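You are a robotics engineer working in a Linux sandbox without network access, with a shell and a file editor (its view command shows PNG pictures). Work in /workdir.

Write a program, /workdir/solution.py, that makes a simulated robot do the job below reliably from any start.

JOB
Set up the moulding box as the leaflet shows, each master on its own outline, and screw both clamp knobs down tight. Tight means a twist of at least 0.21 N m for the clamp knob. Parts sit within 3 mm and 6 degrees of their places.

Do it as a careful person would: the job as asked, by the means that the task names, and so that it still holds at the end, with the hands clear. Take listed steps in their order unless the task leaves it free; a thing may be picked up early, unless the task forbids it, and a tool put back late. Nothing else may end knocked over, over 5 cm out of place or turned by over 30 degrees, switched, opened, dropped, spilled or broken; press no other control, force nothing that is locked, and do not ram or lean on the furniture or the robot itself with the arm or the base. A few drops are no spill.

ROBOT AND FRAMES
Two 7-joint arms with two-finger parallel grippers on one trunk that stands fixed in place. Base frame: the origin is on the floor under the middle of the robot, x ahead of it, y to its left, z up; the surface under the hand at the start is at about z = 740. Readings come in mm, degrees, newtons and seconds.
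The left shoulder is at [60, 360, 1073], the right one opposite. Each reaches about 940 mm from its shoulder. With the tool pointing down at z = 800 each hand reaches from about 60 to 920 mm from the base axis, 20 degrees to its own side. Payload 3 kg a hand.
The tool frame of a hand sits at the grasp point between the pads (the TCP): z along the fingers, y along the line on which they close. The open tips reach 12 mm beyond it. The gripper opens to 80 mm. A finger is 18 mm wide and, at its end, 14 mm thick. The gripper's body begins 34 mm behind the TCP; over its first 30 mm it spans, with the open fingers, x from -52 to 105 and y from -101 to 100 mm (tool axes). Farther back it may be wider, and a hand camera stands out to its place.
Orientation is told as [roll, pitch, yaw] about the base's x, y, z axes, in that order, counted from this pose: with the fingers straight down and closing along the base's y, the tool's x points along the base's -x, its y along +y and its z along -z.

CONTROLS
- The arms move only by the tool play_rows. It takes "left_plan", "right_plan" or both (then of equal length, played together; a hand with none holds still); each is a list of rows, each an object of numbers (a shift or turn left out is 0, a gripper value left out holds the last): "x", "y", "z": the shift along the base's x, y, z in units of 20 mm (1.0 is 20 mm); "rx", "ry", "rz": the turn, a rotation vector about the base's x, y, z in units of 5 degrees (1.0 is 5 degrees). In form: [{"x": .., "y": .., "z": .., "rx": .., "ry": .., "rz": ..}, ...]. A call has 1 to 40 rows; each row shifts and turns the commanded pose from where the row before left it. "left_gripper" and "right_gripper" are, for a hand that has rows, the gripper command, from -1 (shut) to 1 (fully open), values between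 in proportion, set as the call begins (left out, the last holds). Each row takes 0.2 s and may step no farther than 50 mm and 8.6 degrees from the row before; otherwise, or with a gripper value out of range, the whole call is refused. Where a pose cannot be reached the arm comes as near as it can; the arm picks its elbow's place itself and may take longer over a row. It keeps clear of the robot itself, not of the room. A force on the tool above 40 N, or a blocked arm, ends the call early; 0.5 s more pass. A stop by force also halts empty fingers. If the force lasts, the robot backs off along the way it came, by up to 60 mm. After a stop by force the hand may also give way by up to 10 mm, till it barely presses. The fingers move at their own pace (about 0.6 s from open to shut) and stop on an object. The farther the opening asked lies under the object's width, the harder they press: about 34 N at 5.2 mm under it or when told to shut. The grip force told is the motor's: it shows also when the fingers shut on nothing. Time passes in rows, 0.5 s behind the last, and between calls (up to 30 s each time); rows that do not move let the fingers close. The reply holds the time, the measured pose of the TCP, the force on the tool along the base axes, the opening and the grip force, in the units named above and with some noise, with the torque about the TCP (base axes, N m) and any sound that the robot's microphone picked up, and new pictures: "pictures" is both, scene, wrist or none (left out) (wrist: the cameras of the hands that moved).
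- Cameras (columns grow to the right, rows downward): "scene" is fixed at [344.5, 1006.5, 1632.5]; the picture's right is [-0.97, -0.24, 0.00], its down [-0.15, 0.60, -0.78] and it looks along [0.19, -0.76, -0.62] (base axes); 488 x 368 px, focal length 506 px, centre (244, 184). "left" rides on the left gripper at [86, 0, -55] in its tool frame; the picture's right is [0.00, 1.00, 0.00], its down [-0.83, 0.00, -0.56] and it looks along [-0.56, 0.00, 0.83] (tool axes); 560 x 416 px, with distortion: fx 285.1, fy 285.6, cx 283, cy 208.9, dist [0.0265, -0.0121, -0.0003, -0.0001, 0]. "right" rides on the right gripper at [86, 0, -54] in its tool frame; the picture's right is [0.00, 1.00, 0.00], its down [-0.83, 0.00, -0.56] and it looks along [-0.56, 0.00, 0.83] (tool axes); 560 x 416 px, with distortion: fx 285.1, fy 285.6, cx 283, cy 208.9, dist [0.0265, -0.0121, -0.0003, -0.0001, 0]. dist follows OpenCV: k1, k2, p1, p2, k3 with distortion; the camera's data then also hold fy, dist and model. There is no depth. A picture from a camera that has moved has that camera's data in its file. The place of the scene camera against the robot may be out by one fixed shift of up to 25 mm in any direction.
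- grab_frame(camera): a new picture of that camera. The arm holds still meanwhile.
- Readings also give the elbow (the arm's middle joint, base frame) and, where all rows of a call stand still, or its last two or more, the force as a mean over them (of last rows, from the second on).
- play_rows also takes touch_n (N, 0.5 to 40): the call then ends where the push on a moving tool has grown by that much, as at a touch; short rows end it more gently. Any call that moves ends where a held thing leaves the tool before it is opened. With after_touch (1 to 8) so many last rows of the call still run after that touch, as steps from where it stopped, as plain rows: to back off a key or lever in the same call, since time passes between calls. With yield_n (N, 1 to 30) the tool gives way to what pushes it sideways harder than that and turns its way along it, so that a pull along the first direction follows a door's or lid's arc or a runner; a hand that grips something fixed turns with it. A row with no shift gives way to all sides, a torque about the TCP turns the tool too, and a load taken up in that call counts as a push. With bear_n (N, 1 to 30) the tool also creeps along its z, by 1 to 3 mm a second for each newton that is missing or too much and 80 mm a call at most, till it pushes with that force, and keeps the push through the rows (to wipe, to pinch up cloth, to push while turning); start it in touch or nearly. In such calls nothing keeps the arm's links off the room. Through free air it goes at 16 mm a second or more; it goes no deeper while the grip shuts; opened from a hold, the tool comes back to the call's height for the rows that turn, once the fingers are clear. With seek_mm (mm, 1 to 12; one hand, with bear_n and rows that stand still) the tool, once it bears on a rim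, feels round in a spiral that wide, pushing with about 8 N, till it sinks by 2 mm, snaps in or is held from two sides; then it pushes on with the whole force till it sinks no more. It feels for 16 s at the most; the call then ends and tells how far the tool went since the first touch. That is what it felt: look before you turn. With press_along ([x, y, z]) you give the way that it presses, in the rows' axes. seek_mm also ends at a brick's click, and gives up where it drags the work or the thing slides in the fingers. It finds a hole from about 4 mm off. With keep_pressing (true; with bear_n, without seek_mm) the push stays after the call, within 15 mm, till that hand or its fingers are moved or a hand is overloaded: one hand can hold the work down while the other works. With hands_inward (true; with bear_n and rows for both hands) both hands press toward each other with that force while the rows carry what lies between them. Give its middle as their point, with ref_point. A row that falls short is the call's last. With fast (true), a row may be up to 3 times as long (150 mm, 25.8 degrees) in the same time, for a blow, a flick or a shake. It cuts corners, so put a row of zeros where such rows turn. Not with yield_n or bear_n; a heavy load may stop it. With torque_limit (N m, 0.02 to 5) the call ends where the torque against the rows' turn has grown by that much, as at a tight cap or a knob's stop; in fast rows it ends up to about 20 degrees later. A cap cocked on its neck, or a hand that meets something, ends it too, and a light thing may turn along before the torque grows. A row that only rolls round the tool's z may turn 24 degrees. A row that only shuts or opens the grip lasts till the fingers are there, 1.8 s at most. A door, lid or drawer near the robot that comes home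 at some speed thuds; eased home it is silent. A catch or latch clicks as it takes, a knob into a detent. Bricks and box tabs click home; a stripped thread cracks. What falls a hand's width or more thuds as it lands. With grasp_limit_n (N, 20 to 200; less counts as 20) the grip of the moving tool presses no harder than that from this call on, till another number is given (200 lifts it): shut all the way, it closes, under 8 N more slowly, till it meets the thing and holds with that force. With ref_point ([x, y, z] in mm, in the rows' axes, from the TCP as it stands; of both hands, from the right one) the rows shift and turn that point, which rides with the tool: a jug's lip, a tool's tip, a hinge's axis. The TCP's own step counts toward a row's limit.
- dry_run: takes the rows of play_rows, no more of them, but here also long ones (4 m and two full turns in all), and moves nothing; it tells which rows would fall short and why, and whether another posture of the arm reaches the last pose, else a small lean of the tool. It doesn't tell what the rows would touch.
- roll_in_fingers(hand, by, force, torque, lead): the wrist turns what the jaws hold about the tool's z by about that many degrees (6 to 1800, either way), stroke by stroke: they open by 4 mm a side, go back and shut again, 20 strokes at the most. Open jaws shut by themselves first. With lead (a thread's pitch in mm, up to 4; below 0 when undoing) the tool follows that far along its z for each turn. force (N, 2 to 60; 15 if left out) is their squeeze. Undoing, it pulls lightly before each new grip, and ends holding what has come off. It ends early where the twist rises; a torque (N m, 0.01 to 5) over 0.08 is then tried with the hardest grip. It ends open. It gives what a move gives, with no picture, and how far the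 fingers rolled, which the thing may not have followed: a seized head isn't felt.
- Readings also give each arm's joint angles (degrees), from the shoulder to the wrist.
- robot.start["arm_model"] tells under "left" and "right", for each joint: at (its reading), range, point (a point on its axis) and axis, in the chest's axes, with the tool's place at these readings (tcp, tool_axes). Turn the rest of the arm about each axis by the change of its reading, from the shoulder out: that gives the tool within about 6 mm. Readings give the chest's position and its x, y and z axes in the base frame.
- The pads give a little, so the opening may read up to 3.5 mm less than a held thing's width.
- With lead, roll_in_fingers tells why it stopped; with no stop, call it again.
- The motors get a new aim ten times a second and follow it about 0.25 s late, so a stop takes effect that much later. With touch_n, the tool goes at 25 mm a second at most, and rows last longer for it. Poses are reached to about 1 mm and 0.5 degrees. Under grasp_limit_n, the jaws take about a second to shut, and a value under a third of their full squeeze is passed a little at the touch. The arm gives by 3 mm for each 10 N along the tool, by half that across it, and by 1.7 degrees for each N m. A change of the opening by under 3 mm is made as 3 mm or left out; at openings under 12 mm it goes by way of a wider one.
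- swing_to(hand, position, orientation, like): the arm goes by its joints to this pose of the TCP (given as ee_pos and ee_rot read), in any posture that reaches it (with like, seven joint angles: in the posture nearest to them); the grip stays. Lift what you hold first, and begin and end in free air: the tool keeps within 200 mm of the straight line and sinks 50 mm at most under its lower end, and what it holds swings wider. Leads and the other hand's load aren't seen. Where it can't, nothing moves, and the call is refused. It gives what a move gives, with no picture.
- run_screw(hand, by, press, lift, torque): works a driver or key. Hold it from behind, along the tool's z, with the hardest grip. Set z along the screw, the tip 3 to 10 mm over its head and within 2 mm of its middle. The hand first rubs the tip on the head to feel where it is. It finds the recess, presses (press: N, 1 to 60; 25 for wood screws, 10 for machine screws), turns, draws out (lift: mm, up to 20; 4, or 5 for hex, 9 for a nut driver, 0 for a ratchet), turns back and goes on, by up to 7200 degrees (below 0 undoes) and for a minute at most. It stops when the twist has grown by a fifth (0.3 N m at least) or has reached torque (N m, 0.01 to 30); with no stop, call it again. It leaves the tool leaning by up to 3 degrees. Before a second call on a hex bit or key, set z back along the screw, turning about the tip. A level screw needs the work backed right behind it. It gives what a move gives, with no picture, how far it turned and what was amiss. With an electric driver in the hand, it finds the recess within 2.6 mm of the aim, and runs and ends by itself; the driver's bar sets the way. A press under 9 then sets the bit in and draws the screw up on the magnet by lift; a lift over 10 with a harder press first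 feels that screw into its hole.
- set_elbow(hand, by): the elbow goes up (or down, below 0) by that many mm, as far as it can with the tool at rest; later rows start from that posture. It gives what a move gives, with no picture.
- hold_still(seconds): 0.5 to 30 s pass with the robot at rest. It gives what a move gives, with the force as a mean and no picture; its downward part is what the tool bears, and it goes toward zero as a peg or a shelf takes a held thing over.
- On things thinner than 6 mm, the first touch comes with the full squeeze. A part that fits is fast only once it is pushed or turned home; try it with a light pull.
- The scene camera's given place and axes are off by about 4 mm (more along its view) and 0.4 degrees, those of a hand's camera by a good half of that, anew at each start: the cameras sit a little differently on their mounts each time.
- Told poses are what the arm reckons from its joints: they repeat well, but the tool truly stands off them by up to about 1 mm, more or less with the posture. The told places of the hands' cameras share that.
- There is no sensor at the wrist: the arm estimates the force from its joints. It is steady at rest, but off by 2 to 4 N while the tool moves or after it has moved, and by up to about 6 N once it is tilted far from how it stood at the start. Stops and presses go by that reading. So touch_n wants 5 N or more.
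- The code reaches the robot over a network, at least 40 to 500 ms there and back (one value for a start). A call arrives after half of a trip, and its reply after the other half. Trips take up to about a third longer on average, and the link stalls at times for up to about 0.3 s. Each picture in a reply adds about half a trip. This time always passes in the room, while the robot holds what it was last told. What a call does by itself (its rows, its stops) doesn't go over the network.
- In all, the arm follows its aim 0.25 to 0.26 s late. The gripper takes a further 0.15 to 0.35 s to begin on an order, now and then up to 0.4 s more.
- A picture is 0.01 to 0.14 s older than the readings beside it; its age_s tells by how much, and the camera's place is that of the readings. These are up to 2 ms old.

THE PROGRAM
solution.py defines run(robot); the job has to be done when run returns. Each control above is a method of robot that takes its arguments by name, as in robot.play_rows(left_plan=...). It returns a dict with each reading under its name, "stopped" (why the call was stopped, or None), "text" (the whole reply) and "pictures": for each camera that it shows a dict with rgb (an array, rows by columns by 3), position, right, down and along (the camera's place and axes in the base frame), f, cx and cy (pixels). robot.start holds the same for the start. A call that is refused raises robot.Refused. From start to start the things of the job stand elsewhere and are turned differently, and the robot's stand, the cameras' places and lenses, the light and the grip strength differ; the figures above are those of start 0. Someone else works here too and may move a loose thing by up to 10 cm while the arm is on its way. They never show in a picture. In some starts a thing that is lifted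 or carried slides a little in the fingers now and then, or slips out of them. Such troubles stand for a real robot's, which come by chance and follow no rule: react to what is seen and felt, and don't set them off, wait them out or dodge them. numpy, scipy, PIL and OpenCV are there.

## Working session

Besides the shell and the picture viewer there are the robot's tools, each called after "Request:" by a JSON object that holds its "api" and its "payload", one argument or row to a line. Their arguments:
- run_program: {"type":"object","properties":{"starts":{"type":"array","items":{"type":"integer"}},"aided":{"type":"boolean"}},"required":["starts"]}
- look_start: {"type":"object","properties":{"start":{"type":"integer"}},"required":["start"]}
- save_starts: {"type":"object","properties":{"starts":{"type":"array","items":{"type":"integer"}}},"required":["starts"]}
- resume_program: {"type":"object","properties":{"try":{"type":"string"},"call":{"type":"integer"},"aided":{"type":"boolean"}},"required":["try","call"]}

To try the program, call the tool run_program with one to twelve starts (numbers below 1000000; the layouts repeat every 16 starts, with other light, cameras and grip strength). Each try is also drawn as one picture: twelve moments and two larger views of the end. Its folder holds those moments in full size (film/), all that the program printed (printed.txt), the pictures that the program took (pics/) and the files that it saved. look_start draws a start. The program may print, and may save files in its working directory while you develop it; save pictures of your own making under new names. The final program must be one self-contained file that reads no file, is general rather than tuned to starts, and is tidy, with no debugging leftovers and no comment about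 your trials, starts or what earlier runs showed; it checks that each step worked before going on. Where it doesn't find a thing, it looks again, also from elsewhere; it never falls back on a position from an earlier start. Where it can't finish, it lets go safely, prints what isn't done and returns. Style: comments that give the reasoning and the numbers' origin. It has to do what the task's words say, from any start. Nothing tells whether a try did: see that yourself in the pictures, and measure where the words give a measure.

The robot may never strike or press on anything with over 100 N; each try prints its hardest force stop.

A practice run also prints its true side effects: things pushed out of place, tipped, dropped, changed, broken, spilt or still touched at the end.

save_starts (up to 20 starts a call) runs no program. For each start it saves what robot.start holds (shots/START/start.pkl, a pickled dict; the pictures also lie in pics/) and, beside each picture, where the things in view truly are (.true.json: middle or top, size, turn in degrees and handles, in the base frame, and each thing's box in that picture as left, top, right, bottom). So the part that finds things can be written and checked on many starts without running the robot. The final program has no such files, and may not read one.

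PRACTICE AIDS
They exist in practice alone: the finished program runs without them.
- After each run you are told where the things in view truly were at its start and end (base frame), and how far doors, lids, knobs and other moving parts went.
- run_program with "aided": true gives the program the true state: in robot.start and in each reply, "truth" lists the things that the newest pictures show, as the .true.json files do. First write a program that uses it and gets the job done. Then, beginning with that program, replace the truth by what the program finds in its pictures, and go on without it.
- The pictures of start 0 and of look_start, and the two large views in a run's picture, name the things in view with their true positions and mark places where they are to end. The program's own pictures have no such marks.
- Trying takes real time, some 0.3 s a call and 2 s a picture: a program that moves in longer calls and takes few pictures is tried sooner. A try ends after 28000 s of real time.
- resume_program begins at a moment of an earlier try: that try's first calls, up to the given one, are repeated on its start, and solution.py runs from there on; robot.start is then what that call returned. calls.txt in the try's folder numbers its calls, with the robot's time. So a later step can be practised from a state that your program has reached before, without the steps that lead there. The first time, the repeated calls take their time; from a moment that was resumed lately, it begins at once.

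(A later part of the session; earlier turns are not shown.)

```bash
cd /workdir && cat src/d_arm.py src/e_planning.py
```

```text
# ---------------------------------------------------------------- the arms

DOWN = np.diag([-1.0, 1.0, -1.0, 1.0])  # the tool's axes at roll, pitch and yaw 0
Posture = namedtuple("Posture", "wrist slack bend twist")


class Trouble(Exception):
    """A step did not go as it should: look again and try again."""


def split_turn(pose):
    """A tool's orientation as a yaw, and a lean (rotation vector) that comes before it."""
    _, _, z, w = Rotation.from_matrix((pose @ DOWN)[:3, :3]).as_quat()
    yaw = np.degrees(2 * np.arctan2(z, w))
    return yaw, turn_between(DOWN, turn(z=-yaw) @ pose)


def tool_pose(position, yaw, lean=(0, 0, 0)):
    return shift(*position) @ turn(z=yaw) @ spin(lean) @ DOWN


def camera_pose(picture):
    left, _, right = np.linalg.svd(np.c_[picture["right"], picture["down"], picture["along"]])
    pose = shift(*picture["position"])
    pose[:3, :3] = left @ right
    return pose


class Link:
    """The robot, with its newest readings."""

    def __init__(self, robot):
        self.robot, self.readings = robot, dict(robot.start)

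    def call(self, control, **arguments):
        try:
            reply = getattr(self.robot, control)(**arguments)
        except self.robot.Refused as refusal:
            raise Trouble(f"{control} was refused: {refusal}") from refusal
        self.readings.update(reply)
        return reply


class Arm:
    """One arm with its gripper and its camera."""

    # From robot.start["arm_model"]: the lengths from shoulder to elbow to wrist,
    # the kink of the forearm's axis, and the wrist's place against the TCP.
    UPPER, LOWER, KINK = 326.6, 392.8, np.radians(12.1)
    WRIST_BACK, WRIST_OUT = 207.0, 88.0

    def __init__(self, link, hand):
        self.link, self.hand = link, hand
        self.side = 1 if hand == "left" else -1
        start = link.robot.start
        self.shoulder = np.add(start["arm_model"][hand]["point"][0], start["chest position"])
        self.mount = invert(self.pose) @ camera_pose(start["pictures"][hand])
        self.fix = np.eye(4)  # the camera's true place against its told one
        self.load = None  # what the fingers hold, as a Thing in the tool frame
        self.shunned = []  # poses at which something went wrong
        # Out to its own side, clear of the work and of the other arm.
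        self.home = tool_pose((380, 600 * self.side, TABLE + 290), 0)

    def reading(self, name):
        return self.link.readings[f"{self.hand}_{name}"]

    @property
    def pose(self):
        return shift(*self.reading("ee_pos")) @ turn(*self.reading("ee_rot")) @ DOWN

    @property
    def opening(self):
        return self.reading("width")

    def view(self, picture=None):
        """A new picture, or the given one, as a View."""
        if picture is None:
            picture = self.link.call("grab_frame", camera=self.hand)["pictures"][self.hand]
        told = camera_pose(picture)
        return View(picture, told @ self.fix, told @ invert(self.mount), self.opening)

    def posture(self, pose):
        """The arm at this pose with its elbow up.

        slack: how much farther it could stretch. bend: the angle between
        forearm and tool. twist: the last joint's angle from the middle of its
        range of +-164 degrees. The wrist lies in the plane of forearm and tool,
        which depends on the wrist in turn: a few rounds settle that.
        """
        axis = pose[:3, 2]
        hub = pose[:3, 3] - self.WRIST_BACK * axis
        forearm, outward = unit(hub - self.shoulder), np.zeros(3)
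        for _ in range(4):
            outward = unit(0.2 * outward + forearm - axis * (forearm @ axis))
            wrist = hub - self.WRIST_OUT * outward
            way = wrist - self.shoulder
            span = length(way)
            cosine = (span ** 2 + self.LOWER ** 2 - self.UPPER ** 2) / (2 * span * self.LOWER)
            rise = np.arcsin(way[2] / span) - np.arccos(min(cosine, 1)) - self.KINK
            forearm = unit(way * (1, 1, 0)) * np.cos(rise) + (0, 0, np.sin(rise))
        bend = np.degrees(np.arctan2(forearm @ outward, forearm @ axis))
        roll = np.degrees(np.arctan2(-outward @ pose[:3, 1], -outward @ pose[:3, 0]))
        return Posture(wrist, self.UPPER + self.LOWER - span, bend, wrap(roll + 45 * self.side))

    def reaches(self, pose):
        """Within the arm's length and its joints' ranges, and with the wrist off the trunk."""
        wrist, slack, bend, twist = self.posture(pose)
        return 1 < slack < 470 and bend > 12 and abs(twist) < 152 and wrist[0] > 230

    def bearing(self, point):
        """The direction from the shoulder to a point."""
        return np.degrees(np.arctan2(point[1] - self.shoulder[1], point[0] - self.shoulder[0]))

    def yaw(self, pose):
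        """The tool's yaw, counted so that a change of it never passes the joint's stop."""
        rough = self.posture(pose).twist + self.bearing(pose[:3, 3]) - 45 * self.side
        return rough + wrap(split_turn(pose)[0] - rough)

    def line(self, start, goal, step):
        """Poses along the straight way, at most a step and 8 degrees apart."""
        ends = [np.r_[pose[:3, 3], self.yaw(pose), split_turn(pose)[1]] for pose in (start, goal)]
        change = ends[1] - ends[0]
        count = max(1, length(change[:3]) / step, (abs(change[3]) + length(change[4:])) / 8)
        return [tool_pose(at[:3], at[3], at[4:])
                for at in np.linspace(*ends, int(np.ceil(count)) + 1)[1:]]

    def play(self, rows, **options):
        reply = self.link.call("play_rows", **{f"{self.hand}_plan": rows}, **options)
        if self.load and ("left the tool" in (reply["stopped"] or "") or self.opening < 4):
            raise Dropped(self)
        return reply

    def move(self, *corners, step=40, **options):
        """Go straight from corner to corner. Tells whether the last one was come to.

        The rows start from the measured pose, so the small lag that the arm
        rests with drops out of a move that goes on in the same direction.
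        """
        poses = [self.pose]
        for corner in corners:
            if len(poses) > 1:  # the arm lags: a row at rest keeps it from cutting the corner
                poses.append(poses[-1])
            poses += self.line(poses[-1], corner, step)
        rows = [dict(zip(("x", "y", "z", "rx", "ry", "rz"), map(float, np.r_[
            (b[:3, 3] - a[:3, 3]) / 20, turn_between(a, b) / 5])))
            for a, b in zip(poses, poses[1:])]
        stopped = any(self.play(rows[first:first + 40], **options)["stopped"]
                      for first in range(0, len(rows), 40))
        return not stopped and max(apart(self.pose, poses[-1])) < 5

    def rise(self, height, step=12):
        return self.move(shift(z=height) @ self.pose, step=step)

    def feel(self, goal):
        """Go slowly toward a pose till something is touched. Tells how far short it stopped."""
        self.move(goal, step=3, touch_n=8)  # 8 N: twice the error of the force in motion
        return length(self.pose[:3, 3] - goal[:3, 3])

    def grip(self, opening):
        """Open the fingers to so many mm; 0 shuts them with full force."""
        self.play([{}], **{f"{self.hand}_gripper": float(np.clip(opening / 40 - 1, -1, 1))})

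    def raise_elbow(self):
        """The elbow drifts sideways as the arm works; posture() needs it at the top."""
        joints = self.reading("joint angles")
        if abs(joints[2]) > 15 and abs(joints[1]) > 15:
            self.link.call("set_elbow", hand=self.hand, by=300)


class Dropped(Trouble):
    """What a hand held has slipped out of it."""

    def __init__(self, arm):
        super().__init__(f"the {arm.load.shape.name} slipped out of the fingers")
        self.thing, arm.load = arm.load.carried(arm.pose), None
# ---------------------------------------------------------------- planning

Grasp = namedtuple("Grasp", "pose width cost")  # the TCP's pose in the part's frame
Plan = namedtuple("Plan", "cost arm grasp goal")  # goal: the pose in which the part is left
HOVER = 55.0  # from this high over a grasp, the camera has the part in mid-picture
WIDER_TO_TAKE, WIDER_TO_LEAVE = 12.0, 7.0
# Turns at which flat pads meet a master's outline squarely from both sides, best first.
FIRM_TURNS = {FROG: (0, 140, 45, 90, 20, 160), HEART: (30, 145, 90, 10),
              BUTTERFLY: (0, 55, 125, 85)}
UP = np.array([0.0, 0.0, 1.0])


def hand_boxes(opening):
    """The hand as boxes (x0, x1, y0, y1, z0, z1) in the tool frame, from pictures of it."""
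    boxes = [(-23, 23, -102, 102, -45, -34), (-30, 30, -103, 103, -112, -45),  # body
             (-53, -28, -20, 20, -83, -43), (28, 80, -7, 7, -100, -68),  # plug, camera's stalk
             (75, 108, -20, 20, -85, -47), (100, 117, -20, 20, -80, -56),  # camera
             (-48, 48, -103, 98, -155, -112), (-55, 55, -55, 55, -290, -155)]  # wrist
    for inner, outer, z0, z1 in ((0, 14, -7, 12), (2, 21, -17, -7), (8, 27, -34, -17)):
        boxes += [(-10, 10, opening / 2 + inner, opening / 2 + outer, z0, z1),
                  (-10, 10, -opening / 2 - outer, -opening / 2 - inner, z0, z1)]
    return np.array(boxes, float).reshape(-1, 3, 2)


def box_distance(points, boxes):
    """The least distance from any of the points to any of the boxes."""
    if len(points) == 0:
        return np.inf
    outside = np.maximum(boxes[:, None, :, 0] - points, points - boxes[:, None, :, 1])
    return float(np.sqrt((np.maximum(outside, 0) ** 2).sum(2).min()))


def lowest(pose, opening, load=None):
    """The height of the lowest point of the hand and of its load."""
    height = pose[2, 3] + (hand_boxes(opening) * pose[2, :3, None]).min(2).sum(1).min()
    return min(height, load.carried(pose).corners[:, 2].min()) if load else height


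def on_table(shape, pose):
    """The pose raised or lowered so that the shape touches the table."""
    return shift(z=TABLE - moved(pose, shape.corners)[:, 2].min()) @ pose


class Room:
    """The things that the hand has to keep clear of, as a cloud of points."""

    def __init__(self, things):
        self.points = np.vstack([np.zeros((0, 3))]
                                + [moved(thing.pose, thing.shape.skin) for thing in things])

    def gap_to(self, thing):
        return box_distance(moved(invert(thing.pose), self.points), thing.shape.bounds[None])

    def clearance(self, arm, pose, opening, load=None):
        """The gap between these things and the hand with its load, up to 30 mm."""
        points = self.points[self.points[:, 2] > lowest(pose, opening, load) - 30]
        points = points[np.abs(points[:, :2] - pose[:2, 3]).max(1) < 380]
        local, boxes = moved(invert(pose), points), hand_boxes(opening)
        near = ((local > boxes[..., 0].min(0) - 30) & (local < boxes[..., 1].max(0) + 30)).all(1)
        gap = min(30, box_distance(local[near], boxes))
        if len(points):  # the wrist's housing is a ball of some 65 mm
            gap = min(gap, np.linalg.norm(points - arm.posture(pose).wrist, axis=1).min() - 65)
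        if load:
            gap = min(gap, box_distance(moved(invert(load.pose), local), load.shape.bounds[None]))
        return gap

    def access(self, arm, pose, opening):
        """What it costs to come straight down to a pose and to leave it; inf if it can't be."""
        column = [shift(z=height) @ pose for height in (0, 20, HOVER, 90)]
        if lowest(pose, opening) < TABLE + 1 or not all(map(arm.reaches, column[::3])):
            return np.inf
        gaps = []
        for at in column:
            gaps.append(self.clearance(arm, at, opening))
            if gaps[-1] < 1.2:
                return np.inf
        posture = arm.posture(pose)
        across = ramp(-arm.side * arm.bearing(pose[:3, 3]), 30, 60)  # over to the other side
        failures = sum(np.less(apart(pose, other), (70, 8)).all() for other in arm.shunned)
        return (10 / min(gaps) + 4 * ramp(gaps[-1], 20, 5) + 40 / posture.slack
                + (posture.twist / 130) ** 4 + 2 * across + 6 * failures)

    def route(self, arm, goal):
        """Corners of a free way to the goal: up, across and down.

        It runs as low as it safely can, but always higher than a standing
        wall, as loose things may have been moved. Where the leaflet is in the
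        way, it draws back toward the shoulder first.
        """
        def drawn_back(pose, by):
            inward = (arm.shoulder - pose[:3, 3]) * (1, 1, 0)
            return shift(*inward * min(by / length(inward), 0.35)) @ pose

        ends, hand = (arm.pose, goal), (arm.opening, arm.load)
        needed = min(10, *(self.clearance(arm, shift(z=HOVER) @ end, *hand) - 1 for end in ends))
        for back, level in itertools.product((0, 70, 150, 240), (56, 76, 96, 120, 170)):
            high = [shift(z=max(0, TABLE + level - lowest(end, *hand))) @ end for end in ends]
            across = [high[0], *(drawn_back(at, back) for at in high if back), high[1]]
            way = itertools.chain(*(arm.line(a, b, 15) for a, b in zip(across, across[1:])))
            if all(arm.posture(at).slack > 0.5 and lowest(at, *hand) > TABLE + 50
                   and self.clearance(arm, at, *hand) > needed for at in way):
                corners = [*across, goal]
                return [b for a, b in zip([ends[0]] + corners, corners)
                        if not np.allclose(a, b)] or [goal]
        raise Trouble("there is no free way for the hand")


def pinch(shape, frame):
    """A frame moved midway between pads that close along its y, and their distance then."""
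    points = moved(invert(frame), shape.edges[0])
    touched = points[np.abs(points[:, 0]) < 9, 1]
    width = 32.0 if shape is KNOB else np.ptp(touched)  # pads meet the knob's lobes
    return frame @ shift(y=(touched.min() + touched.max()) / 2), width


def seating_grasps(shape):
    """The grasps from above with which a part can be put in its seat."""
    # Each spot: the part's turn under the hand, x along the pads, the TCP's height, a cost.
    leans = (0, 10, -10, 20, -20, 30, -30)
    if shape is LONG_WALL:
        # Taken off its middle, the notch that is nearer to the camera is in the picture.
        spots = [(yaw, x, 36, cost) for yaw in (0, 180)
                 for x, cost in ((-25, 0), (-45, 2), (25, 3), (-65, 5))]
    elif shape is END_WALL:
        # Off its middle and high up, or the hand would meet the stud beside it.
        spots = [(yaw, x, z, abs(x) / 50 + z / 10 - 4)
                 for yaw in (0, 180) for x in (0, -20, 20) for z in (40, 43)]
    elif shape is STRAP:
        spots = [(yaw, x * sign, 0, cost) for yaw, sign in ((0, 1), (180, -1))
                 for x, cost in ((2, 0), (-8, 1), (16, 2))]
    elif shape is KNOB:
        # It is turned about the tool's axis, so the hand leans no more than the pads give.
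        spots, leans = [(yaw, 0, 15, 0) for yaw in range(0, 360, 60)], (0, 3, -3)
    else:
        spots = [(yaw + half, 0, 14, rank / 2) for half in (0, 180)
                 for rank, yaw in enumerate(FIRM_TURNS[shape])]
    found = []
    for yaw, x, z, cost in spots:
        frame, width = pinch(shape, turn(z=yaw) @ shift(x))
        for lean in leans:
            # The lowest corner of the pads stays 1.6 mm over the part's underside.
            z_tips = 1.6 + 12 * np.cos(np.radians(lean)) + 10 * np.sin(np.radians(abs(lean)))
            pose = frame @ shift(z=max(z, z_tips)) @ turn(y=lean) @ DOWN
            found.append(Grasp(pose, width, cost + abs(lean) / 5 + (shape is KNOB) * abs(lean)))
    return found


def seating_plan(room, arms, thing, seat_pose):
    """The best way to take a thing where it is and leave it at this pose, if there is one."""
    best = None
    for grasp in sorted(seating_grasps(thing.shape), key=lambda grasp: grasp.cost):
        if best and grasp.cost + 1 >= best.cost:
            break
        for arm in arms:
            take = grasp.cost + room.access(arm, thing.pose @ grasp.pose,
                                            grasp.width + WIDER_TO_TAKE)
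            for twin in thing.shape.twins:
                if take < (best.cost if best else np.inf):
                    cost = take + room.access(arm, seat_pose @ twin @ grasp.pose,
                                              grasp.width + WIDER_TO_LEAVE)
                    if cost < (best.cost if best else np.inf):
                        best = Plan(cost, arm, grasp, seat_pose @ twin)
    return best


def pinches(thing):
    """Frames on a part for the middle between the pads, with y as the closing line."""
    shape = thing.shape
    if shape in WALLS:
        out = 70 if shape is LONG_WALL else 22  # as near to an end as the notch allows
        frames = [shift(x, 0, z) for x in (0, -out, out) for z in (10, 36)]
        frames += [shift(x, y, 0) @ turn(x=90) for x in (-out, out) for y in (-3, 3)]
    elif shape is STRAP:
        frames = [shift(x, 0, z) for x in (2, -10, 20) for z in (2, 8)]
        frames += [shift(0, y, z) @ turn(z=90) for y in (-4, 4) for z in (2, 8)]
    else:
        yaws = list(range(0, 180, 15))
        if 30 < tilt(thing.pose) < 150:  # on its edge, just one line across it is level
            yaws = [np.degrees(np.arctan2(thing.pose[2, 1], thing.pose[2, 0]))]
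        frames = [turn(z=yaw) @ shift(z=z) for yaw in yaws
                  for z in ((8, 13) if shape is KNOB else (4, 8, 12))]
    return [pinch(shape, frame) for frame in frames]


def next_rests(thing, frame):
    """How a part, pinched in this frame, can be stood: (its direction that is up, a cost).

    The hand can turn a part by a quarter turn at most, about the closing line.
    So a part that is upside down first goes on its edge, and a wall that lies
    flat, which the pads can take only by its edges, first goes on its end.
    """
    shape, closing = thing.shape, frame[:3, 1]
    if abs(closing[2]) < 0.5 and tilt(thing.pose) < 115:
        # A low part that is let go at a slant just falls flat.
        slants = (0,) if shape in WALLS else (0, -10, 10, -20, 20, -30, 30)
        return [(moved(spin(slant * closing), UP), abs(slant) / 6) for slant in slants]
    slants = (0,) if shape in WALLS else (0, -4, 4, -8, 8)
    return [(moved(spin(slant * closing), side * frame[:3, 0]), 8 + abs(slant) / 2)
            for side in (-1, 1) for slant in slants]


def turning_grasps(thing):
    """Grasps with which a part can be brought nearer to upright: (grasp, what is then up)."""
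    found, now_up = [], thing.pose[2, :3]
    for frame, width in pinches(thing):
        closing, anchor = frame[:3, 1], frame[:3, 3]
        if abs(closing @ now_up) > 0.6:
            continue
        opening = width + WIDER_TO_TAKE
        level = unit(np.cross(closing, now_up))
        for (up, cost), side, lean, depth in itertools.product(
                next_rests(thing, frame), (-1, 1), range(-40, 60, 5), (2.5, 9)):
            pose = np.eye(4)
            pose[:3, :3] = np.c_[side * level, side * closing, np.cross(level, closing)]
            pose = pose @ turn(y=lean) @ DOWN
            lean_then = np.degrees(np.arccos(np.clip(-pose[:3, 2] @ up, -1, 1)))
            if lean_then > 60:
                continue
            # Start with the anchor well on the pads, then keep the hand off the table.
            pose[:3, 3] = anchor - depth * pose[:3, 2]
            rest = on_table(thing.shape, upended(up))
            for stand, margin in ((thing.pose, 1.6), (rest, 2.6)):
                pose[:3, 3] += stand[2, :3] * max(0, TABLE + margin - lowest(stand @ pose, opening))
            x, _, z = moved(invert(pose), anchor)
            if (abs(x) < 7.5 and z < 10 and box_distance(
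                    moved(invert(pose), thing.shape.skin), hand_boxes(opening + 8)) > 2):
                cost += (abs(lean) + lean_then) / 20 + (x ** 2 + (z - 2.5) ** 2) / 25
                found.append((Grasp(pose, width, cost + length(anchor - thing.shape.middle) / 20), up))
    return sorted(found, key=lambda entry: entry[0].cost)


def free_spots(room, table, near):
    """Places within the table's outline, with a cost: near ones with room around are cheap."""
    grid = itertools.product(*map(np.arange, table.min(0), table.max(0), (30, 30)))
    spots = []
    for spot in grid:
        free = min(np.linalg.norm(room.points[:, :2] - spot, axis=1).min(),
                   30 + cv2.pointPolygonTest(table, tuple(map(float, spot)), True))
        if free > 40:
            spots.append((length(spot - near[:2]) / 70 + 400 / min(free, 130), spot))
    return sorted(spots, key=lambda entry: entry[0])


def resting_plan(room, arm, shape, grasp, up, spots, near, acceptable):
    """Where on the table this arm can stand a part that it holds so, with `up` up."""
    rest = on_table(shape, upended(up))
    rest = shift(*-moved(rest, shape.middle)[:2]) @ rest
    best = None
    for (cost, spot), yaw in itertools.product(spots[:150], range(0, 360, 30)):
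        if best and cost + 1 >= best.cost:
            break
        goal = shift(*spot) @ turn(z=yaw) @ rest
        cost += apart(goal @ grasp.pose, near)[1] / 120
        cost += room.access(arm, goal @ grasp.pose, grasp.width + WIDER_TO_TAKE)
        if (cost < (best.cost if best else np.inf) and room.gap_to(Thing(shape, goal)) > 22
                and acceptable(goal)):
            best = Plan(cost, arm, grasp, goal)
    return best
```

```bash
cd /workdir && cat src/f_job.py; cat src/z_main.py; cat dev/tail.py; cat dev/v.py; cat dev/t12.py
```

```text
# ---------------------------------------------------------------- the job

# A place on the board; `entry` is how far over it the part first meets the board's features.
Seat = namedtuple("Seat", "shape pose entry")
ENDS = (np.eye(4), turn(z=180))
STEPS = (  # in the leaflet's order
    [Seat(shape, shift(x, 0, BOARD_TOP), 5) for shape, x in zip(MASTERS, KEY_X.values())],
    [Seat(LONG_WALL, end @ shift(0, LONG_GROOVE_Y, GROOVE_FLOOR), 6) for end in ENDS],
    [Seat(END_WALL, end @ shift(END_GROOVE_X, 0, GROOVE_FLOOR) @ turn(z=90), WALL_HEIGHT)
     for end in ENDS],
    [Seat(STRAP, end @ shift(STUD_X - STRAP_HOLE_X, 0, HEEL_TOP), STUD_TOP - HEEL_TOP)
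     for end in ENDS],
    [Seat(KNOB, end @ shift(STUD_X, 0, HEEL_TOP + 10), STUD_TOP - HEEL_TOP - 10)
     for end in ENDS])
WORKTOP = (340, 1020, -540, 740)  # x and y of all that the arms can get at
ON_TABLE = shift(z=TABLE)
FOUND = 0.4  # right poses score 0.55 and more, wrong ones under 0.35


def overlap(a, b):
    """Whether the middle of either thing lies within the other."""
    return any(box_distance(moved(invert(one.pose), [other.middle]), bounds(one.shape)) < 3
               for one, other in ((a, b), (b, a)))


def around(point, reach):
    return point[0] - reach, point[0] + reach, point[1] - reach, point[1] + reach


class Job:
    def __init__(self, robot):
        self.link = Link(robot)
        self.arms = [Arm(self.link, hand) for hand in ("left", "right")]
        self.board = self.leaflet = None
        self.loose = []  # parts that lie about, where they were last seen
        self.open = [seat for step in STEPS for seat in step]
        self.placed = []  # parts on the board, in the board's frame

    # -- what is where

    def on_board(self):
        return [Thing(thing.shape, self.board @ thing.pose)
                for thing in [Thing(POSTS, np.eye(4)), *self.placed]]

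    def fixtures(self):
        things = [Thing(LEAFLET, self.leaflet)] if self.leaflet is not None else []
        if self.board is not None:
            things += [Thing(BOARD, self.board), *self.on_board()]
        return things

    def room(self, but=None):
        return Room(self.fixtures() + [thing for thing in self.loose if thing is not but])

    def travel(self, arm, goal):
        if not arm.move(*self.room().route(arm, goal), step=30 if arm.load else 42):
            raise Trouble("the arm did not get where it was sent")

    def home(self, arm):
        return tool_pose((380, 600 * arm.side, TABLE + 290), 0)

    def make_way(self, arm):
        """Send the other arm home."""
        for other in self.arms:
            if other is not arm and not np.allclose(other.aim, self.home(other), atol=5):
                self.travel(other, self.home(other))

    def overview(self):
        """Pictures of the whole table, from over the leaflet's height."""
        views = []
        for arm in self.arms:
            arm.grip(80)
            for x, y in ((660, 310), (430, 310)):
                goal = tool_pose((x, 70 + y * arm.side, TABLE + 280), 0)
                arm.move(*self.room().route(arm, goal)) if self.fixtures() else arm.move(goal)
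                views.append(arm.view())
        return views

    def find_board(self, views):
        clears = [view.clear_of([]) for view in views]
        fits = [fit(views, clears, BOARD, pose, reaches=(10, 6, 4, 3, 2))
                for pose in footprint_peaks(views, clears, BOARD, ON_TABLE, WORKTOP, 4, 3)]
        best = max(fits, key=lambda found: found.score, default=None)
        if not best or best.score < FOUND:
            raise Trouble("the board is not to be seen")
        self.board = best.pose

    def find_leaflet(self, views):
        pose = leaflet_guess(views)
        self.leaflet = fit(views, [view.clear_of([]) for view in views], LEAFLET, pose,
                           reaches=(10, 6, 4, 3)).pose

    def calibrate(self, arm):
        """Find the camera's true place on the hand, from the board seen from three sides."""
        self.make_way(arm)
        views, middle = [], self.board[:3, 3]
        for side in (-80, 0, 80):
            yaw = arm.bearing(middle) + side
            for back in range(0, 300, 30):
                spot = middle + (0, 0, 175) + moved(turn(z=yaw), (-40, 0, 0)) \
                    - moved(turn(z=arm.bearing(middle)), (back, 0, 0))
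                goal = tool_pose(spot, yaw)
                if arm.slack(goal) > 15 and self.room().clearance(arm, goal, 80) > 25:
                    break
            self.travel(arm, goal)
            views.append(arm.view())

        def arrange(unknowns, view):
            return (shift(*unknowns[:2]) @ self.board @ turn(z=unknowns[2]),
                    view.camera @ nudge(unknowns[3:]))

        clears = [view.clear_of(self.on_board()) for view in views]
        unknowns = align(views, clears, BOARD, arrange,
                         (9, 9, 9, 1.5, 1.5, 2.5, 0.25, 0.25, 0.25), (8, 5, 3, 2, 2))
        self.board, arm.fix = arrange(unknowns, views[0])[0], nudge(unknowns[3:])
        for view in views:
            view.camera = view.camera @ arm.fix
        print("calibrated", arm.hand, unknowns.round(2), judge(views, clears, BOARD, self.board)[1:])
        return views

    def search(self, views, shapes, window, cell):
        """The best matches for these shapes (one entry for each wanted), none on another."""
        clears = [view.clear_of(self.fixtures()) for view in views]
        fits = [(shape, fit(*best_views(views, clears, Thing(shape, pose)), shape, pose))
                for shape in dict.fromkeys(shapes)
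                for pose in footprint_peaks(views, clears, shape, ON_TABLE, window, cell, 6)]
        wanted, things = list(shapes), []
        for shape, found in sorted(fits, key=lambda entry: -entry[1].score):
            thing = Thing(shape, found.pose)
            if (found.score > FOUND and shape in wanted
                    and not any(overlap(thing, other) for other in things)):
                wanted.remove(shape)
                things.append(thing)
                print("  found", shape.name, thing.middle.round(1), round(heading(thing.pose), 1), round(found.score, 2))
        return things

    def survey(self, views=()):
        views = [*views, *self.overview()]
        self.loose = self.search(views, [seat.shape for seat in self.open], WORKTOP, 2)

    def look_round(self):
        views = [arm.view(self.link.robot.start["pictures"][arm.hand]) for arm in self.arms]
        views += self.overview()
        self.find_board(views)
        self.find_leaflet(views)
        views = [view for arm in self.arms for view in self.calibrate(arm)]
        self.survey(views)

    # -- handling

    def look_at_load(self, arm, view, spreads):
        load = arm.load
        found = fit([view], [view.clear_of([])], load.shape, view.tool @ load.pose, spreads,
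                    view.tool, (12, 8, 5, 3, 2, 2))
        change = invert(view.tool) @ found.pose
        print("  in hand", (change[:3, 3] - load.pose[:3, 3]).round(2), turn_between(load.pose, change).round(2),
              round(found.score, 2), round(found.seen, 2), arm.opening)
        return change

    def take(self, thing, plan):
        arm, grasp = plan.arm, plan.grasp
        self.make_way(arm)
        self.travel(arm, shift(z=HOVER) @ thing.pose @ grasp.pose)
        arm.grip(grasp.width + WIDER_TO_TAKE)
        view = arm.view()
        found = fit([view], [view.clear_of([])], thing.shape, thing.pose, reaches=(10, 6, 4, 3, 2, 2))
        print("take", thing.shape.name, arm.hand, "cost", round(plan.cost, 1), (found.pose[:3, 3] - thing.pose[:3, 3]).round(1), found[1:])
        if found.score < FOUND:
            raise Trouble(f"the {thing.shape.name} is no longer where it was")
        thing.pose = found.pose
        at = thing.pose @ grasp.pose
        arm.move(shift(z=35) @ at)
        if not arm.move(at, step=5, touch_n=8):
            arm.move(shift(z=HOVER) @ at)
            raise Trouble(f"the fingers met something at the {thing.shape.name}")
        arm.grip(0)
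        print("  width", arm.opening, "for", round(grasp.width, 1), arm.reading("grasp_force"))
        self.loose.remove(thing)
        view = arm.view()
        found = fit([view], [view.clear_of([])], thing.shape, thing.pose, reaches=(12, 8, 5, 3, 2, 2))
        print("  gripped", (invert(thing.pose) @ found.pose)[:3, 3].round(2), turn_between(thing.pose, found.pose).round(2), found[1:])
        arm.load = Thing(thing.shape, invert(view.tool) @ found.pose)
        self.look_at_load(arm, view, (3, 1, 3, 1, 4, 2))
        arm.move(shift(z=30) @ at, step=10)
        self.look_at_load(arm, arm.view(), (3, 1, 3, 1, 4, 2))

    def place(self, arm, seat, goal):
        on_board = invert(self.board) @ goal
        over = shift(z=max(seat.entry + 15, 70))
        self.travel(arm, over @ goal @ invert(arm.load.pose))
        view = arm.view()
        held = self.look_at_load(arm, view, (3, 1, 3, 1, 4, 2))
        if length(held[:3, 3] - arm.load.pose[:3, 3]) > 2 or length(turn_between(held, arm.load.pose)) > 2.5:
            arm.load.pose = held
        clear = view.clear_of([*self.on_board(), Thing(seat.shape, view.tool @ arm.load.pose)])
        found = fit([view], [clear], BOARD, self.board, (1, 1, 0.5, 0.01, 0.01, 0.2))
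        print("  board", (invert(self.board) @ found.pose)[:3, 3].round(2), turn_between(self.board, found.pose).round(2), found[1:])
        at = found.pose @ on_board @ invert(arm.load.pose)
        arm.move(shift(z=seat.entry + 12) @ at, step=15)
        arm.move(shift(z=seat.entry + 5) @ at, step=3)
        self.look_at_load(arm, arm.view(), (3, 1, 3, 1, 4, 2))
        print("  off aim", (arm.pose[:3, 3] - arm.aim[:3, 3]).round(2), turn_between(arm.aim, arm.pose).round(2))
        arm.aim = arm.pose
        arm.move(shift(z=seat.entry + 2) @ at, step=1.5)
        arm.move(shift(z=-4) @ at, step=1.2, touch_n=8)
        print("  stopped", self.link.readings["stopped"], (arm.pose[:3, 3] - at[:3, 3]).round(2), arm.reading("ft_force"), arm.reading("ft_torque"))
        self.look_at_load(arm, arm.view(), (3, 1, 3, 1, 4, 2))
        if seat.shape is KNOB:
            for _ in range(4):
                reply = self.link.call("roll_in_fingers", hand=arm.hand, by=1800, torque=0.3, lead=1.25, force=20)
                print(reply["text"])
                print("  rolled", (arm.pose[:3, 3] - at[:3, 3]).round(2))
                arm.view()
                if arm.pose[2, 3] - at[2, 3] < 1:
                    break
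            arm.aim = arm.pose
        else:
            arm.grip(arm.opening + WIDER_TO_LEAVE + 2)
        arm.load = None
        arm.move(shift(z=HOVER + 15) @ arm.pose, step=12)
        view = arm.view()
        check = fit([view], [view.clear_of([])], seat.shape, found.pose @ on_board, (2, 2, 2, 2, 2, 3), found.pose)
        print("  placed", (invert(found.pose @ on_board) @ check.pose)[:3, 3].round(2), turn_between(found.pose @ on_board, check.pose).round(2), check[1:])
        self.placed.append(Thing(seat.shape, on_board))
        self.open = [other for other in self.open if other is not seat]

    def fill(self, seat):
        plans = []
        for thing in self.loose:
            if thing.shape is seat.shape:
                room = self.room(but=thing)
                plan = cheapest(room, takeable(room, self.arms, thing, grasps(thing.shape)),
                                twins(seat.shape, self.board @ seat.pose))
                if plan:
                    plans.append((plan, thing))
        plan, thing = min(plans, key=lambda entry: entry[0].cost)
        self.take(thing, plan)
        self.place(plan.arm, seat, plan.goal)

    def do(self):
        self.look_round()
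        for step in STEPS:
            for seat in step:
                for _ in range(3):
                    try:
                        self.fill(seat)
                        break
                    except Trouble as trouble:
                        print("trouble:", trouble)
                        self.survey()
        for arm in self.arms:
            self.travel(arm, self.home(arm))
def run(robot):
    Job(robot).do()
def run(robot):
    import pickle, time, traceback
    np.set_printoptions(suppress=True, linewidth=200, legacy="1.25")
    log = []
    plain = Arm.view
    def view(self, picture=None):
        if picture is None:
            picture = self.link.call("grab_frame", camera=self.hand)["pictures"][self.hand]
        v = plain(self, picture)
        import sys
        entry = dict(picture); entry["rgb"] = cv2.imencode(".png", picture["rgb"])[1]
        log.append(dict(pic=entry, hand=self.hand, camera=v.camera, tool=v.tool, opening=self.opening, fix=self.fix, by=sys._getframe(1).f_code.co_name,
                        load=self.load and (self.load.shape.name, self.load.pose.copy()), board=job.board, leaflet=job.leaflet, t=self.link.readings["t"],
                        placed=[(t.shape.name, t.pose) for t in job.placed], loose=[(t.shape.name, t.pose) for t in job.loose], truth=self.link.readings.get("truth")))
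        print("      [pic %d #%d t=%.0f]" % (len(log) - 1, count[0], self.link.readings["t"]))
        return v
    Arm.view = view
    calls = open("replies.txt", "w")
    plain_call = Link.call
    count = [0]
    def call(self, control, **arguments):
        count[0] += 1
        brief = {k: (len(v) if k.endswith("_plan") else v) for k, v in arguments.items()}
        calls.write(f"#{count[0]} {control} {brief}\n"); calls.flush()
        reply = plain_call(self, control, **arguments)
        if control != "grab_frame":
            h = arguments.get("hand") or ("left" if "left_plan" in arguments else "right")
            o = "right" if h == "left" else "left"
            calls.write("    " + " | ".join(l for l in reply["text"].splitlines() if not l.startswith((o + "_", "chest", "truth")) and "elbow" not in l)[:900] + "\n"); calls.flush()
        return reply
    Link.call = call
    job = Job(robot)
    t0 = time.time()
    try:
        job.do()
    finally:
        pickle.dump(log, open("log.pkl", "wb"))
        print("\n" * 3 + " " * 1500 + "real %.0f cpu %.0f" % (time.time() - t0, time.process_time()))
import sys,pickle,json,time; sys.path.insert(0,'/workdir'); sys.path.insert(0,'/workdir/dev')
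from solution import *
from sheet import sheet
def told(p):
    u,_,v=np.linalg.svd(np.array([p['right'],p['down'],p['along']]).T); T=np.eye(4); T[:3,:3]=u@v; T[:3,3]=p['position']; return T
DOWN_=np.diag([-1.,1,-1,1])
def mkview(p,ee=None,w=80,fix=np.eye(4)):
    if ee is None: ee=p['ee']
    T=np.eye(4); T[:3,3]=ee[0]; T[:3,:3]=ee[1]
    return View(p,told(p)@fix,T,w)
def startviews(s):
    d=pickle.load(open(f'/workdir/shots/{s}/start.pkl','rb'))
    return [mkview(d['pictures'][h],(d[h+'_ee_pos'],(turn(*d[h+'_ee_rot'])@DOWN_)[:3,:3])) for h in('left','right')]
def truth(s):
    T={}
    for c in ['scene','left','right']:
        for t in json.load(open(f'/workdir/shots/{s}/pics/000_{c}.true.json'))['things']: T[(t['name'],tuple(t['centre']))]=t
    return list(T.values())
BY={s.name:s for s in (*MASTERS,LONG_WALL,END_WALL,STRAP,KNOB)}; BY['moulding board']=BOARD
def true_pose(t):
    s=BY[t['name']]; return shift(*t['centre'][:2],t['foot_top_z'][0])@turn(z=t['yaw'])@shift(*-s.middle[:2])
def draw(view,items,scale=1,crop=None,clear=None):
    im=cv2.resize(view.image.astype(np.uint8)[:,:,::-1],None,fx=scale,fy=scale,interpolation=cv2.INTER_CUBIC)
    if clear is not None: im[cv2.resize(clear,None,fx=scale,fy=scale)<.5]//=2
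    for shape,pose in items:
        pts=contour(view,shape,pose)[0]
        if shape.paint: pts=np.vstack([pts,shape.paint[0]])
        for u in (view.pixels(moved(pose,pts))+.5)*scale:
            if 0<=u[0]<im.shape[1] and 0<=u[1]<im.shape[0]: im[int(u[1]),int(u[0])]=(0,255,0)
    if crop is not None:
        c=((view.pixels(crop[0])+.5)*scale).astype(int); w=int(crop[1]*scale); im=cv2.copyMakeBorder(im,w,w,w,w,0); c=np.clip(c,0,[im.shape[1]-2*w,im.shape[0]-2*w]); im=im[c[1]:c[1]+2*w,c[0]:c[0]+2*w]
    return im
def show(T): return '[%.1f %.1f %.1f] rpy [%.1f %.1f %.1f]'%(*T[:3,3],*Rotation.from_matrix(T[:3,:3]).as_euler('xyz',degrees=True))
import glob
def load(run):
    r,_,st=str(run).partition('_')
    d=glob.glob(f'/workdir/runs/{int(r):03d}_start{st or "*"}')[0]
    L=pickle.load(open(d+'/log.pkl','rb'))
    for e in L:
        e['pic']['rgb']=cv2.imdecode(e['pic']['rgb'],1)
    return L
def lview(e,fix=None):
    cam=e['camera'] if fix is None else e['camera']@invert(e['fix'])@fix
    return View(e['pic'],cam,e['tool'],e['opening'])
def ltruth(L):
    T={}
    for e in L:
        tr=e['truth']
        if tr is None: continue
        for t in tr: T[(t['name'],tuple(t['centre']))]=t
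    return list(T.values())
class FakeRobot:
    def __init__(s,n): s.start=pickle.load(open(f'/workdir/shots/{n}/start.pkl','rb'))
    class Refused(Exception): pass
def ljob(e,n):
    j=Job(FakeRobot(n)); j.board=e['board']; j.leaflet=e['leaflet']
    j.placed=[Thing(BY[a],p) for a,p in e['placed']]; j.loose=[Thing(BY[a],p) for a,p in e['loose']]; return j
from v import *
import sys
L=load(sys.argv[1]); ims=[]
for i in map(int,sys.argv[3:]):
    e=L[i]; v=lview(e)
    items=[(BY[e['load'][0]],e['tool']@e['load'][1])] if e['load'] else []
    if sys.argv[2]=='all': items+=[(BY[a],p) for a,p in e['loose']]+[(BOARD,e['board'])]+[(BY[a],e['board']@p) for a,p in e['placed']]
    im=draw(v,items); cv2.putText(im,str(i),(5,20),0,.7,(255,0,255),2); ims.append(im)
sheet(ims,3,'/tmp/a.png')
```

View /workdir/start0/pics/000_scene.png

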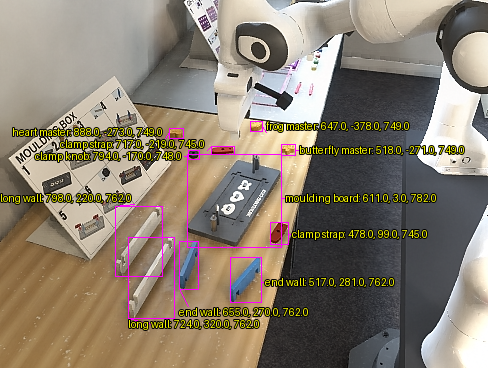

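```bash
cd /workdir && ls runs runs/010_start6; cat runs/010_start6/printed.txt | head -150; grep -n "roll_in" -A1 runs/010_start6/replies.txt | cut -c1-1100
```

```text
runs:
002_start1
003_start1
004_start13
005_start13
006_start16
008_start6
009_start6
010_start6
011_start1
011_start4

runs/010_start6:
calls.txt
film
film.png
log.pkl
pics
printed.txt
replies.txt
solution.py
      [pic 0 #0 t=0]
      [pic 1 #0 t=0]
      [pic 2 #3 t=3]
      [pic 3 #5 t=6]
      [pic 4 #8 t=9]
      [pic 5 #10 t=11]
      [pic 6 #13 t=24]
      [pic 7 #15 t=26]
      [pic 8 #17 t=30]
calibrated left [-0.2   2.43 -0.73  1.04 -0.16  3.08  0.02 -0.05 -0.1 ] (0.96268849679198, 1.0)
      [pic 9 #20 t=40]
      [pic 10 #22 t=44]
      [pic 11 #24 t=47]
calibrated right [ 1.41 -1.53 -0.15 -1.92 -1.29  2.8   0.04  0.03  0.17] (0.8763712687175893, 1.0)
      [pic 12 #27 t=52]
      [pic 13 #29 t=54]
      [pic 14 #32 t=59]
      [pic 15 #34 t=61]
  found long wall [645.1 428.  762. ] 100.7 0.96
  found long wall [744.  450.6 762. ] 91.0 0.95
  found end wall [586.5 358.5 762. ] 75.8 0.93
  found end wall [468.7 356.8 762. ] 107.1 0.9
  found clamp strap [ 561. -145.  745.] 16.9 0.88
  found clamp knob [ 726.  -193.9  748.5] -2.9 0.85
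  found clamp strap [529.4  41.2 745. ] 143.4 0.83
  found heart master [ 469.  -101.2  748.2] 79.3 0.79
  found butterfly master [ 650.6 -124.7  748. ] -66.6 0.72
  found clamp knob [ 630.1 -252.   748.5] -11.2 0.67
  found frog master [ 513.3 -280.7  748.7] 170.0 0.56
      [pic 16 #38 t=81]
take frog master left cost 8.4 [ 2.8  1.4 -0. ] (0.7401451505827848, 1.0)
  width 32.1 for 32.6 31.2
      [pic 17 #42 t=86]
  gripped [ 0.56 -0.03 -0.  ] [-0.   -0.   -1.62] (0.4512347768579124, 0.5595687179987734)
  in hand [-0.5  -0.21  0.69] [-0.3   1.98 -0.48] 0.62 0.56 32.1
      [pic 18 #44 t=88]
  in hand [-0.22 -0.13  0.46] [-0.15  2.43 -0.54] 0.78 0.57 32.1
      [pic 19 #46 t=92]
  in hand [-0.5  -0.24  0.61] [-0.14  1.52 -0.56] 0.77 0.55 32.1
  board [-1.   -1.39  0.1 ] [0.   0.   0.18] (0.9650139783871229, 0.5843975553878621)
      [pic 20 #49 t=96]
  in hand [-1.55 -0.51  1.42] [0.32 0.83 0.16] 0.73 0.57 32.1
  off aim [-0.6   0.13  0.45] [-0.11  0.16 -0.16]
  stopped stopped in row 10 (left hand): the force on the tool changed by as much as was asked; the commanded pose now lies on the row's line, as far along as the tool got [0.2  0.03 0.55] [-0.6, -0.1, 2.6] [-0.04, -0.09, 0.11]
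      [pic 21 #52 t=100]
  in hand [ 2.66 -0.6   0.09] [ 0.41 -3.09 -0.98] 0.36 0.62 32.1
      [pic 22 #55 t=104]
  placed [-0.34 -0.09 -0.01] [-0.05  1.71  1.23] (0.8396103484333741, 1.0)
      [pic 23 #58 t=110]
take heart master left cost 7.3 [-0.2  1.4  0. ] (0.9204339000252436, 1.0)
  width 37.8 for 38.4 31.5
      [pic 24 #62 t=115]
  gripped [-0.25 -0.11  0.  ] [-0.    0.   -0.15] (0.5887441836091909, 0.6025430284512082)
  in hand [ 2.53 -0.32 -1.09] [ 0.89 -0.8  -0.78] 0.72 0.63 37.8
      [pic 25 #64 t=117]
  in hand [1.34 0.39 0.81] [ 0.8   3.13 -2.18] 0.92 0.62 37.5
trouble: the arm did not get where it was sent
      [pic 26 #68 t=124]
      [pic 27 #70 t=127]
      [pic 28 #73 t=132]
      [pic 29 #75 t=135]
  found long wall [645.  427.8 762. ] 100.7 0.95
  found long wall [744.  450.1 762. ] 91.0 0.94
  found end wall [586.6 358.4 762. ] 75.8 0.93
  found end wall [468.7 356.8 762. ] 107.2 0.9
  found clamp strap [ 561.3 -144.8  745. ] 17.1 0.88
  found butterfly master [ 651.2 -124.8  748. ] -67.0 0.85
  found clamp knob [ 726.  -193.7  748.5] -2.9 0.85
  found clamp strap [528.1  41.1 745. ] 144.1 0.77
  found heart master [521.4  13.5 748.3] -89.8 0.65
  found clamp knob [ 630.3 -252.1  748.5] -11.4 0.56
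      [pic 30 #79 t=151]
take heart master left cost 10.2 [-1.8 -5.6  0. ] (0.24249993292074984, 1.0)
trouble: the heart master is no longer where it was
      [pic 31 #82 t=157]
      [pic 32 #84 t=159]
      [pic 33 #87 t=165]
      [pic 34 #89 t=168]
  found long wall [644.9 427.9 762. ] 100.7 0.95
  found long wall [743.7 450.3 762. ] 90.9 0.94
  found end wall [586.5 358.7 762. ] 75.7 0.94
  found end wall [468.7 356.9 762. ] 107.1 0.9
  found clamp strap [ 561.2 -144.8  745. ] 16.7 0.87
  found butterfly master [ 650.8 -124.8  748. ] -66.4 0.85
  found clamp knob [ 725.9 -194.   748.5] -3.9 0.84
  found clamp strap [528.   41.1 745. ] 144.1 0.76
  found clamp knob [ 630.3 -252.2  748.5] -10.6 0.69
  found heart master [521.6  13.7 748.2] -89.6 0.61
      [pic 35 #93 t=182]
take heart master left cost 10.6 [-0.9 -5.4  0. ] (0.2334150478827692, 1.0)
trouble: the heart master is no longer where it was
      [pic 36 #96 t=188]
      [pic 37 #98 t=190]
      [pic 38 #101 t=196]
      [pic 39 #103 t=198]
  found long wall [645.1 427.9 762. ] 100.7 0.95
  found long wall [744.  450.3 762. ] 90.9 0.94
  found end wall [586.6 358.5 762. ] 75.8 0.93
  found end wall [468.9 356.8 762. ] 107.1 0.89
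  found clamp strap [ 561.4 -144.8  745. ] 17.1 0.88
  found butterfly master [ 651.1 -124.6  748. ] -66.4 0.85
  found clamp knob [ 725.9 -193.8  748.5] 50.1 0.84
  found clamp strap [528.2  41.  745. ] 144.2 0.76
  found clamp knob [ 630.4 -252.1  748.5] 47.4 0.69
  found heart master [521.8  14.  748.3] -91.6 0.65
      [pic 40 #107 t=215]
take butterfly master right cost 6.7 [ 1.1 -0.7  0. ] (0.8286845072632038, 1.0)
  width 27.8 for 28.6 31.0
      [pic 41 #111 t=220]
  gripped [ 0.33 -0.43 -0.  ] [-0.   -0.    0.35] (0.42745034956966, 0.5629522950414506)
  in hand [-1.31  0.26  0.42] [-0.03  2.22  0.19] 0.67 0.54 27.8
      [pic 42 #113 t=221]
  in hand [-1.44  0.3   0.47] [0.08 2.53 0.62] 0.87 0.54 27.8
      [pic 43 #115 t=225]
  in hand [-1.65  0.3   0.5 ] [ 0.33  1.76 -0.36] 0.85 0.55 27.8
  board [-0.51 -0.28  0.47] [-0.    0.    0.02] (0.9656894683694665, 0.6869251257397262)
      [pic 44 #118 t=228]
  in hand [-1.61  0.36  0.42] [ 0.11  2.3  -0.17] 0.0 0.54 27.8
  off aim [-0.95  0.24  0.18] [ 0.1   0.06 -0.25]
  stopped stopped in row 10 (right hand): the force on the tool changed by as much as was asked; the commanded pose now lies on the row's line, as far along as the tool got [ 1.35 -0.46  0.48] [-0.2, 0.1, 3.0] [0.13, 0.22, 0.36]
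      [pic 45 #121 t=232]
  in hand [-2.03 -0.04  1.36] [0.04 5.07 0.09] 0.0 0.54 27.8
      [pic 46 #124 t=236]
  placed [-0.34  0.4   0.57] [-1.33 -0.12 -0.4 ] (0.8758359149651423, 1.0)
      [pic 47 #128 t=247]
take long wall left cost 2.2 [ 0.1  0.7 -0. ] (0.9471132436253709, 1.0)
  width 10.0 for 10.0 30.8
      [pic 48 #132 t=252]
  gripped [-0.56 -1.09 -0.  ] [-0.    0.   -0.18] (0.8425190125995725, 0.621635536858869)
  in hand [ 0.14 -0.32  1.15] [0.31 0.38 0.08] 0.88 0.62 10.0
      [pic 49 #134 t=254]
  in hand [ 0.41 -0.48  5.64] [-0.31  1.01  0.2 ] 0.73 0.64 10.0
      [pic 50 #136 t=259]
  in hand [ 0.55 -0.27  1.86] [0.07 0.87 0.15] 0.37 0.63 10.0
  board [-1.3  -1.71 -0.1 ] [-0.    0.    0.14] (0.9741745959761404, 0.5111431698509065)
      [pic 51 #139 t=262]
  in hand [ 0.29 -0.1   1.17] [0.02 0.5  0.07] 0.58 0.63 10.0
  off aim [0.06 0.73 0.45] [-0.19 -0.26 -0.38]
  stopped stopped in row 9 (left hand): the force on the tool changed by as much as was asked; the commanded pose now lies on the row's line, as far along as the tool got [ 0.66 -0.57  1.75] [-1.1, -0.9, 0.3] [0.08, -0.25, 0.0]
      [pic 52 #142 t=266]
  in hand [ 0.09 -0.06  0.94] [-0.02  0.24  0.06] 0.89 0.62 10.0
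      [pic 53 #145 t=270]
  placed [ 0.48 -0.69  2.59] [ 0.52  0.09 -0.02] (0.9137557699380175, 1.0)
      [pic 54 #148 t=274]
take long wall left cost 2.4 [ 0.3  0.6 -0. ] (0.9522728944914314, 1.0)
  width 10.0 for 10.0 31.5
      [pic 55 #152 t=279]
  gripped [-0.55 -0.49 -0.  ] [-0.   -0.    0.05] (0.808691577118194, 0.6140359963365153)
  in hand [-0.02 -0.07  0.79] [ 0.02 -0.1   0.04] 0.84 0.61 10.0
      [pic 56 #154 t=281]
454:#276 roll_in_fingers {'hand': 'right', 'by': 1800, 'torque': 0.3, 'lead': 1.25, 'force': 20}
455-    t: 549.0 | right_ee_pos: [695.2, -8.2, 826.3] | right_ee_rot: [-0.2, 0.0, -86.8] | right_ft_force: [-0.1, -1.6, 0.2] | right_mean force: [-0.08, -1.63, 0.2] | right_ft_torque: [0.29, 0.18, 0.19] | right_width: 48.6 | right_grasp_force: 0.1 | right_joint angles: [40.8, 50.2, -15.4, 81.0, 15.3, 51.0, 107.8] | fingers rolled: 1080.0 | strokes: 7
--
457:#278 roll_in_fingers {'hand': 'right', 'by': 1800, 'torque': 0.3, 'lead': 1.25, 'force': 20}
458-    t: 613.8 | right_ee_pos: [694.7, -8.6, 822.8] | right_ee_rot: [0.0, 0.4, -87.7] | right_ft_force: [-0.3, -0.1, 1.5] | right_mean force: [-0.4, -0.08, 1.45] | right_ft_torque: [0.02, -0.02, 0.03] | right_width: 48.3 | right_grasp_force: 0.1 | right_joint angles: [39.6, 50.0, -13.8, 81.7, 14.4, 49.8, 109.0] | fingers rolled: 900.0 | strokes: 6
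--
460:#280 roll_in_fingers {'hand': 'right', 'by': 1800, 'torque': 0.3, 'lead': 1.25, 'force': 20}
461-    t: 650.3 | right_ee_pos: [694.7, -8.4, 822.6] | right_ee_rot: [-0.1, -0.7, 77.9] | right_ft_force: [-0.3, -0.1, 1.9] | right_mean force: [-0.31, -0.15, 1.98] | right_ft_torque: [0.04, 0.14, 0.05] | right_width: 48.6 | right_grasp_force: 0.0 | right_joint angles: [16.2, 50.3, 16.3, 81.9, -15.8, 49.5, -40.7] | fingers rolled: 184.0 | strokes: 4 | stopped: the twist at the wrist rose to the torque asked for
--
463:#282 roll_in_fingers {'hand': 'right', 'by': 1800, 'torque': 0.3, 'lead': 1.25, 'force': 20}
464-    t: 663.8 | right_ee_pos: [694.7, -8.2, 822.5] | right_ee_rot: [-0.1, -0.8, 75.4] | right_ft_force: [0.0, 0.0, 1.2] | right_mean force: [0.09, -0.09, 1.2] | right_ft_torque: [0.06, 0.09, -0.04] | right_width: 47.8 | right_grasp_force: 0.1 | right_joint angles: [16.6, 50.2, 15.9, 82.0, -15.3, 49.4, -38.5] | fingers rolled: 1.0 | strokes: 2 | stopped: the twist at the wrist rose to the torque asked for
```

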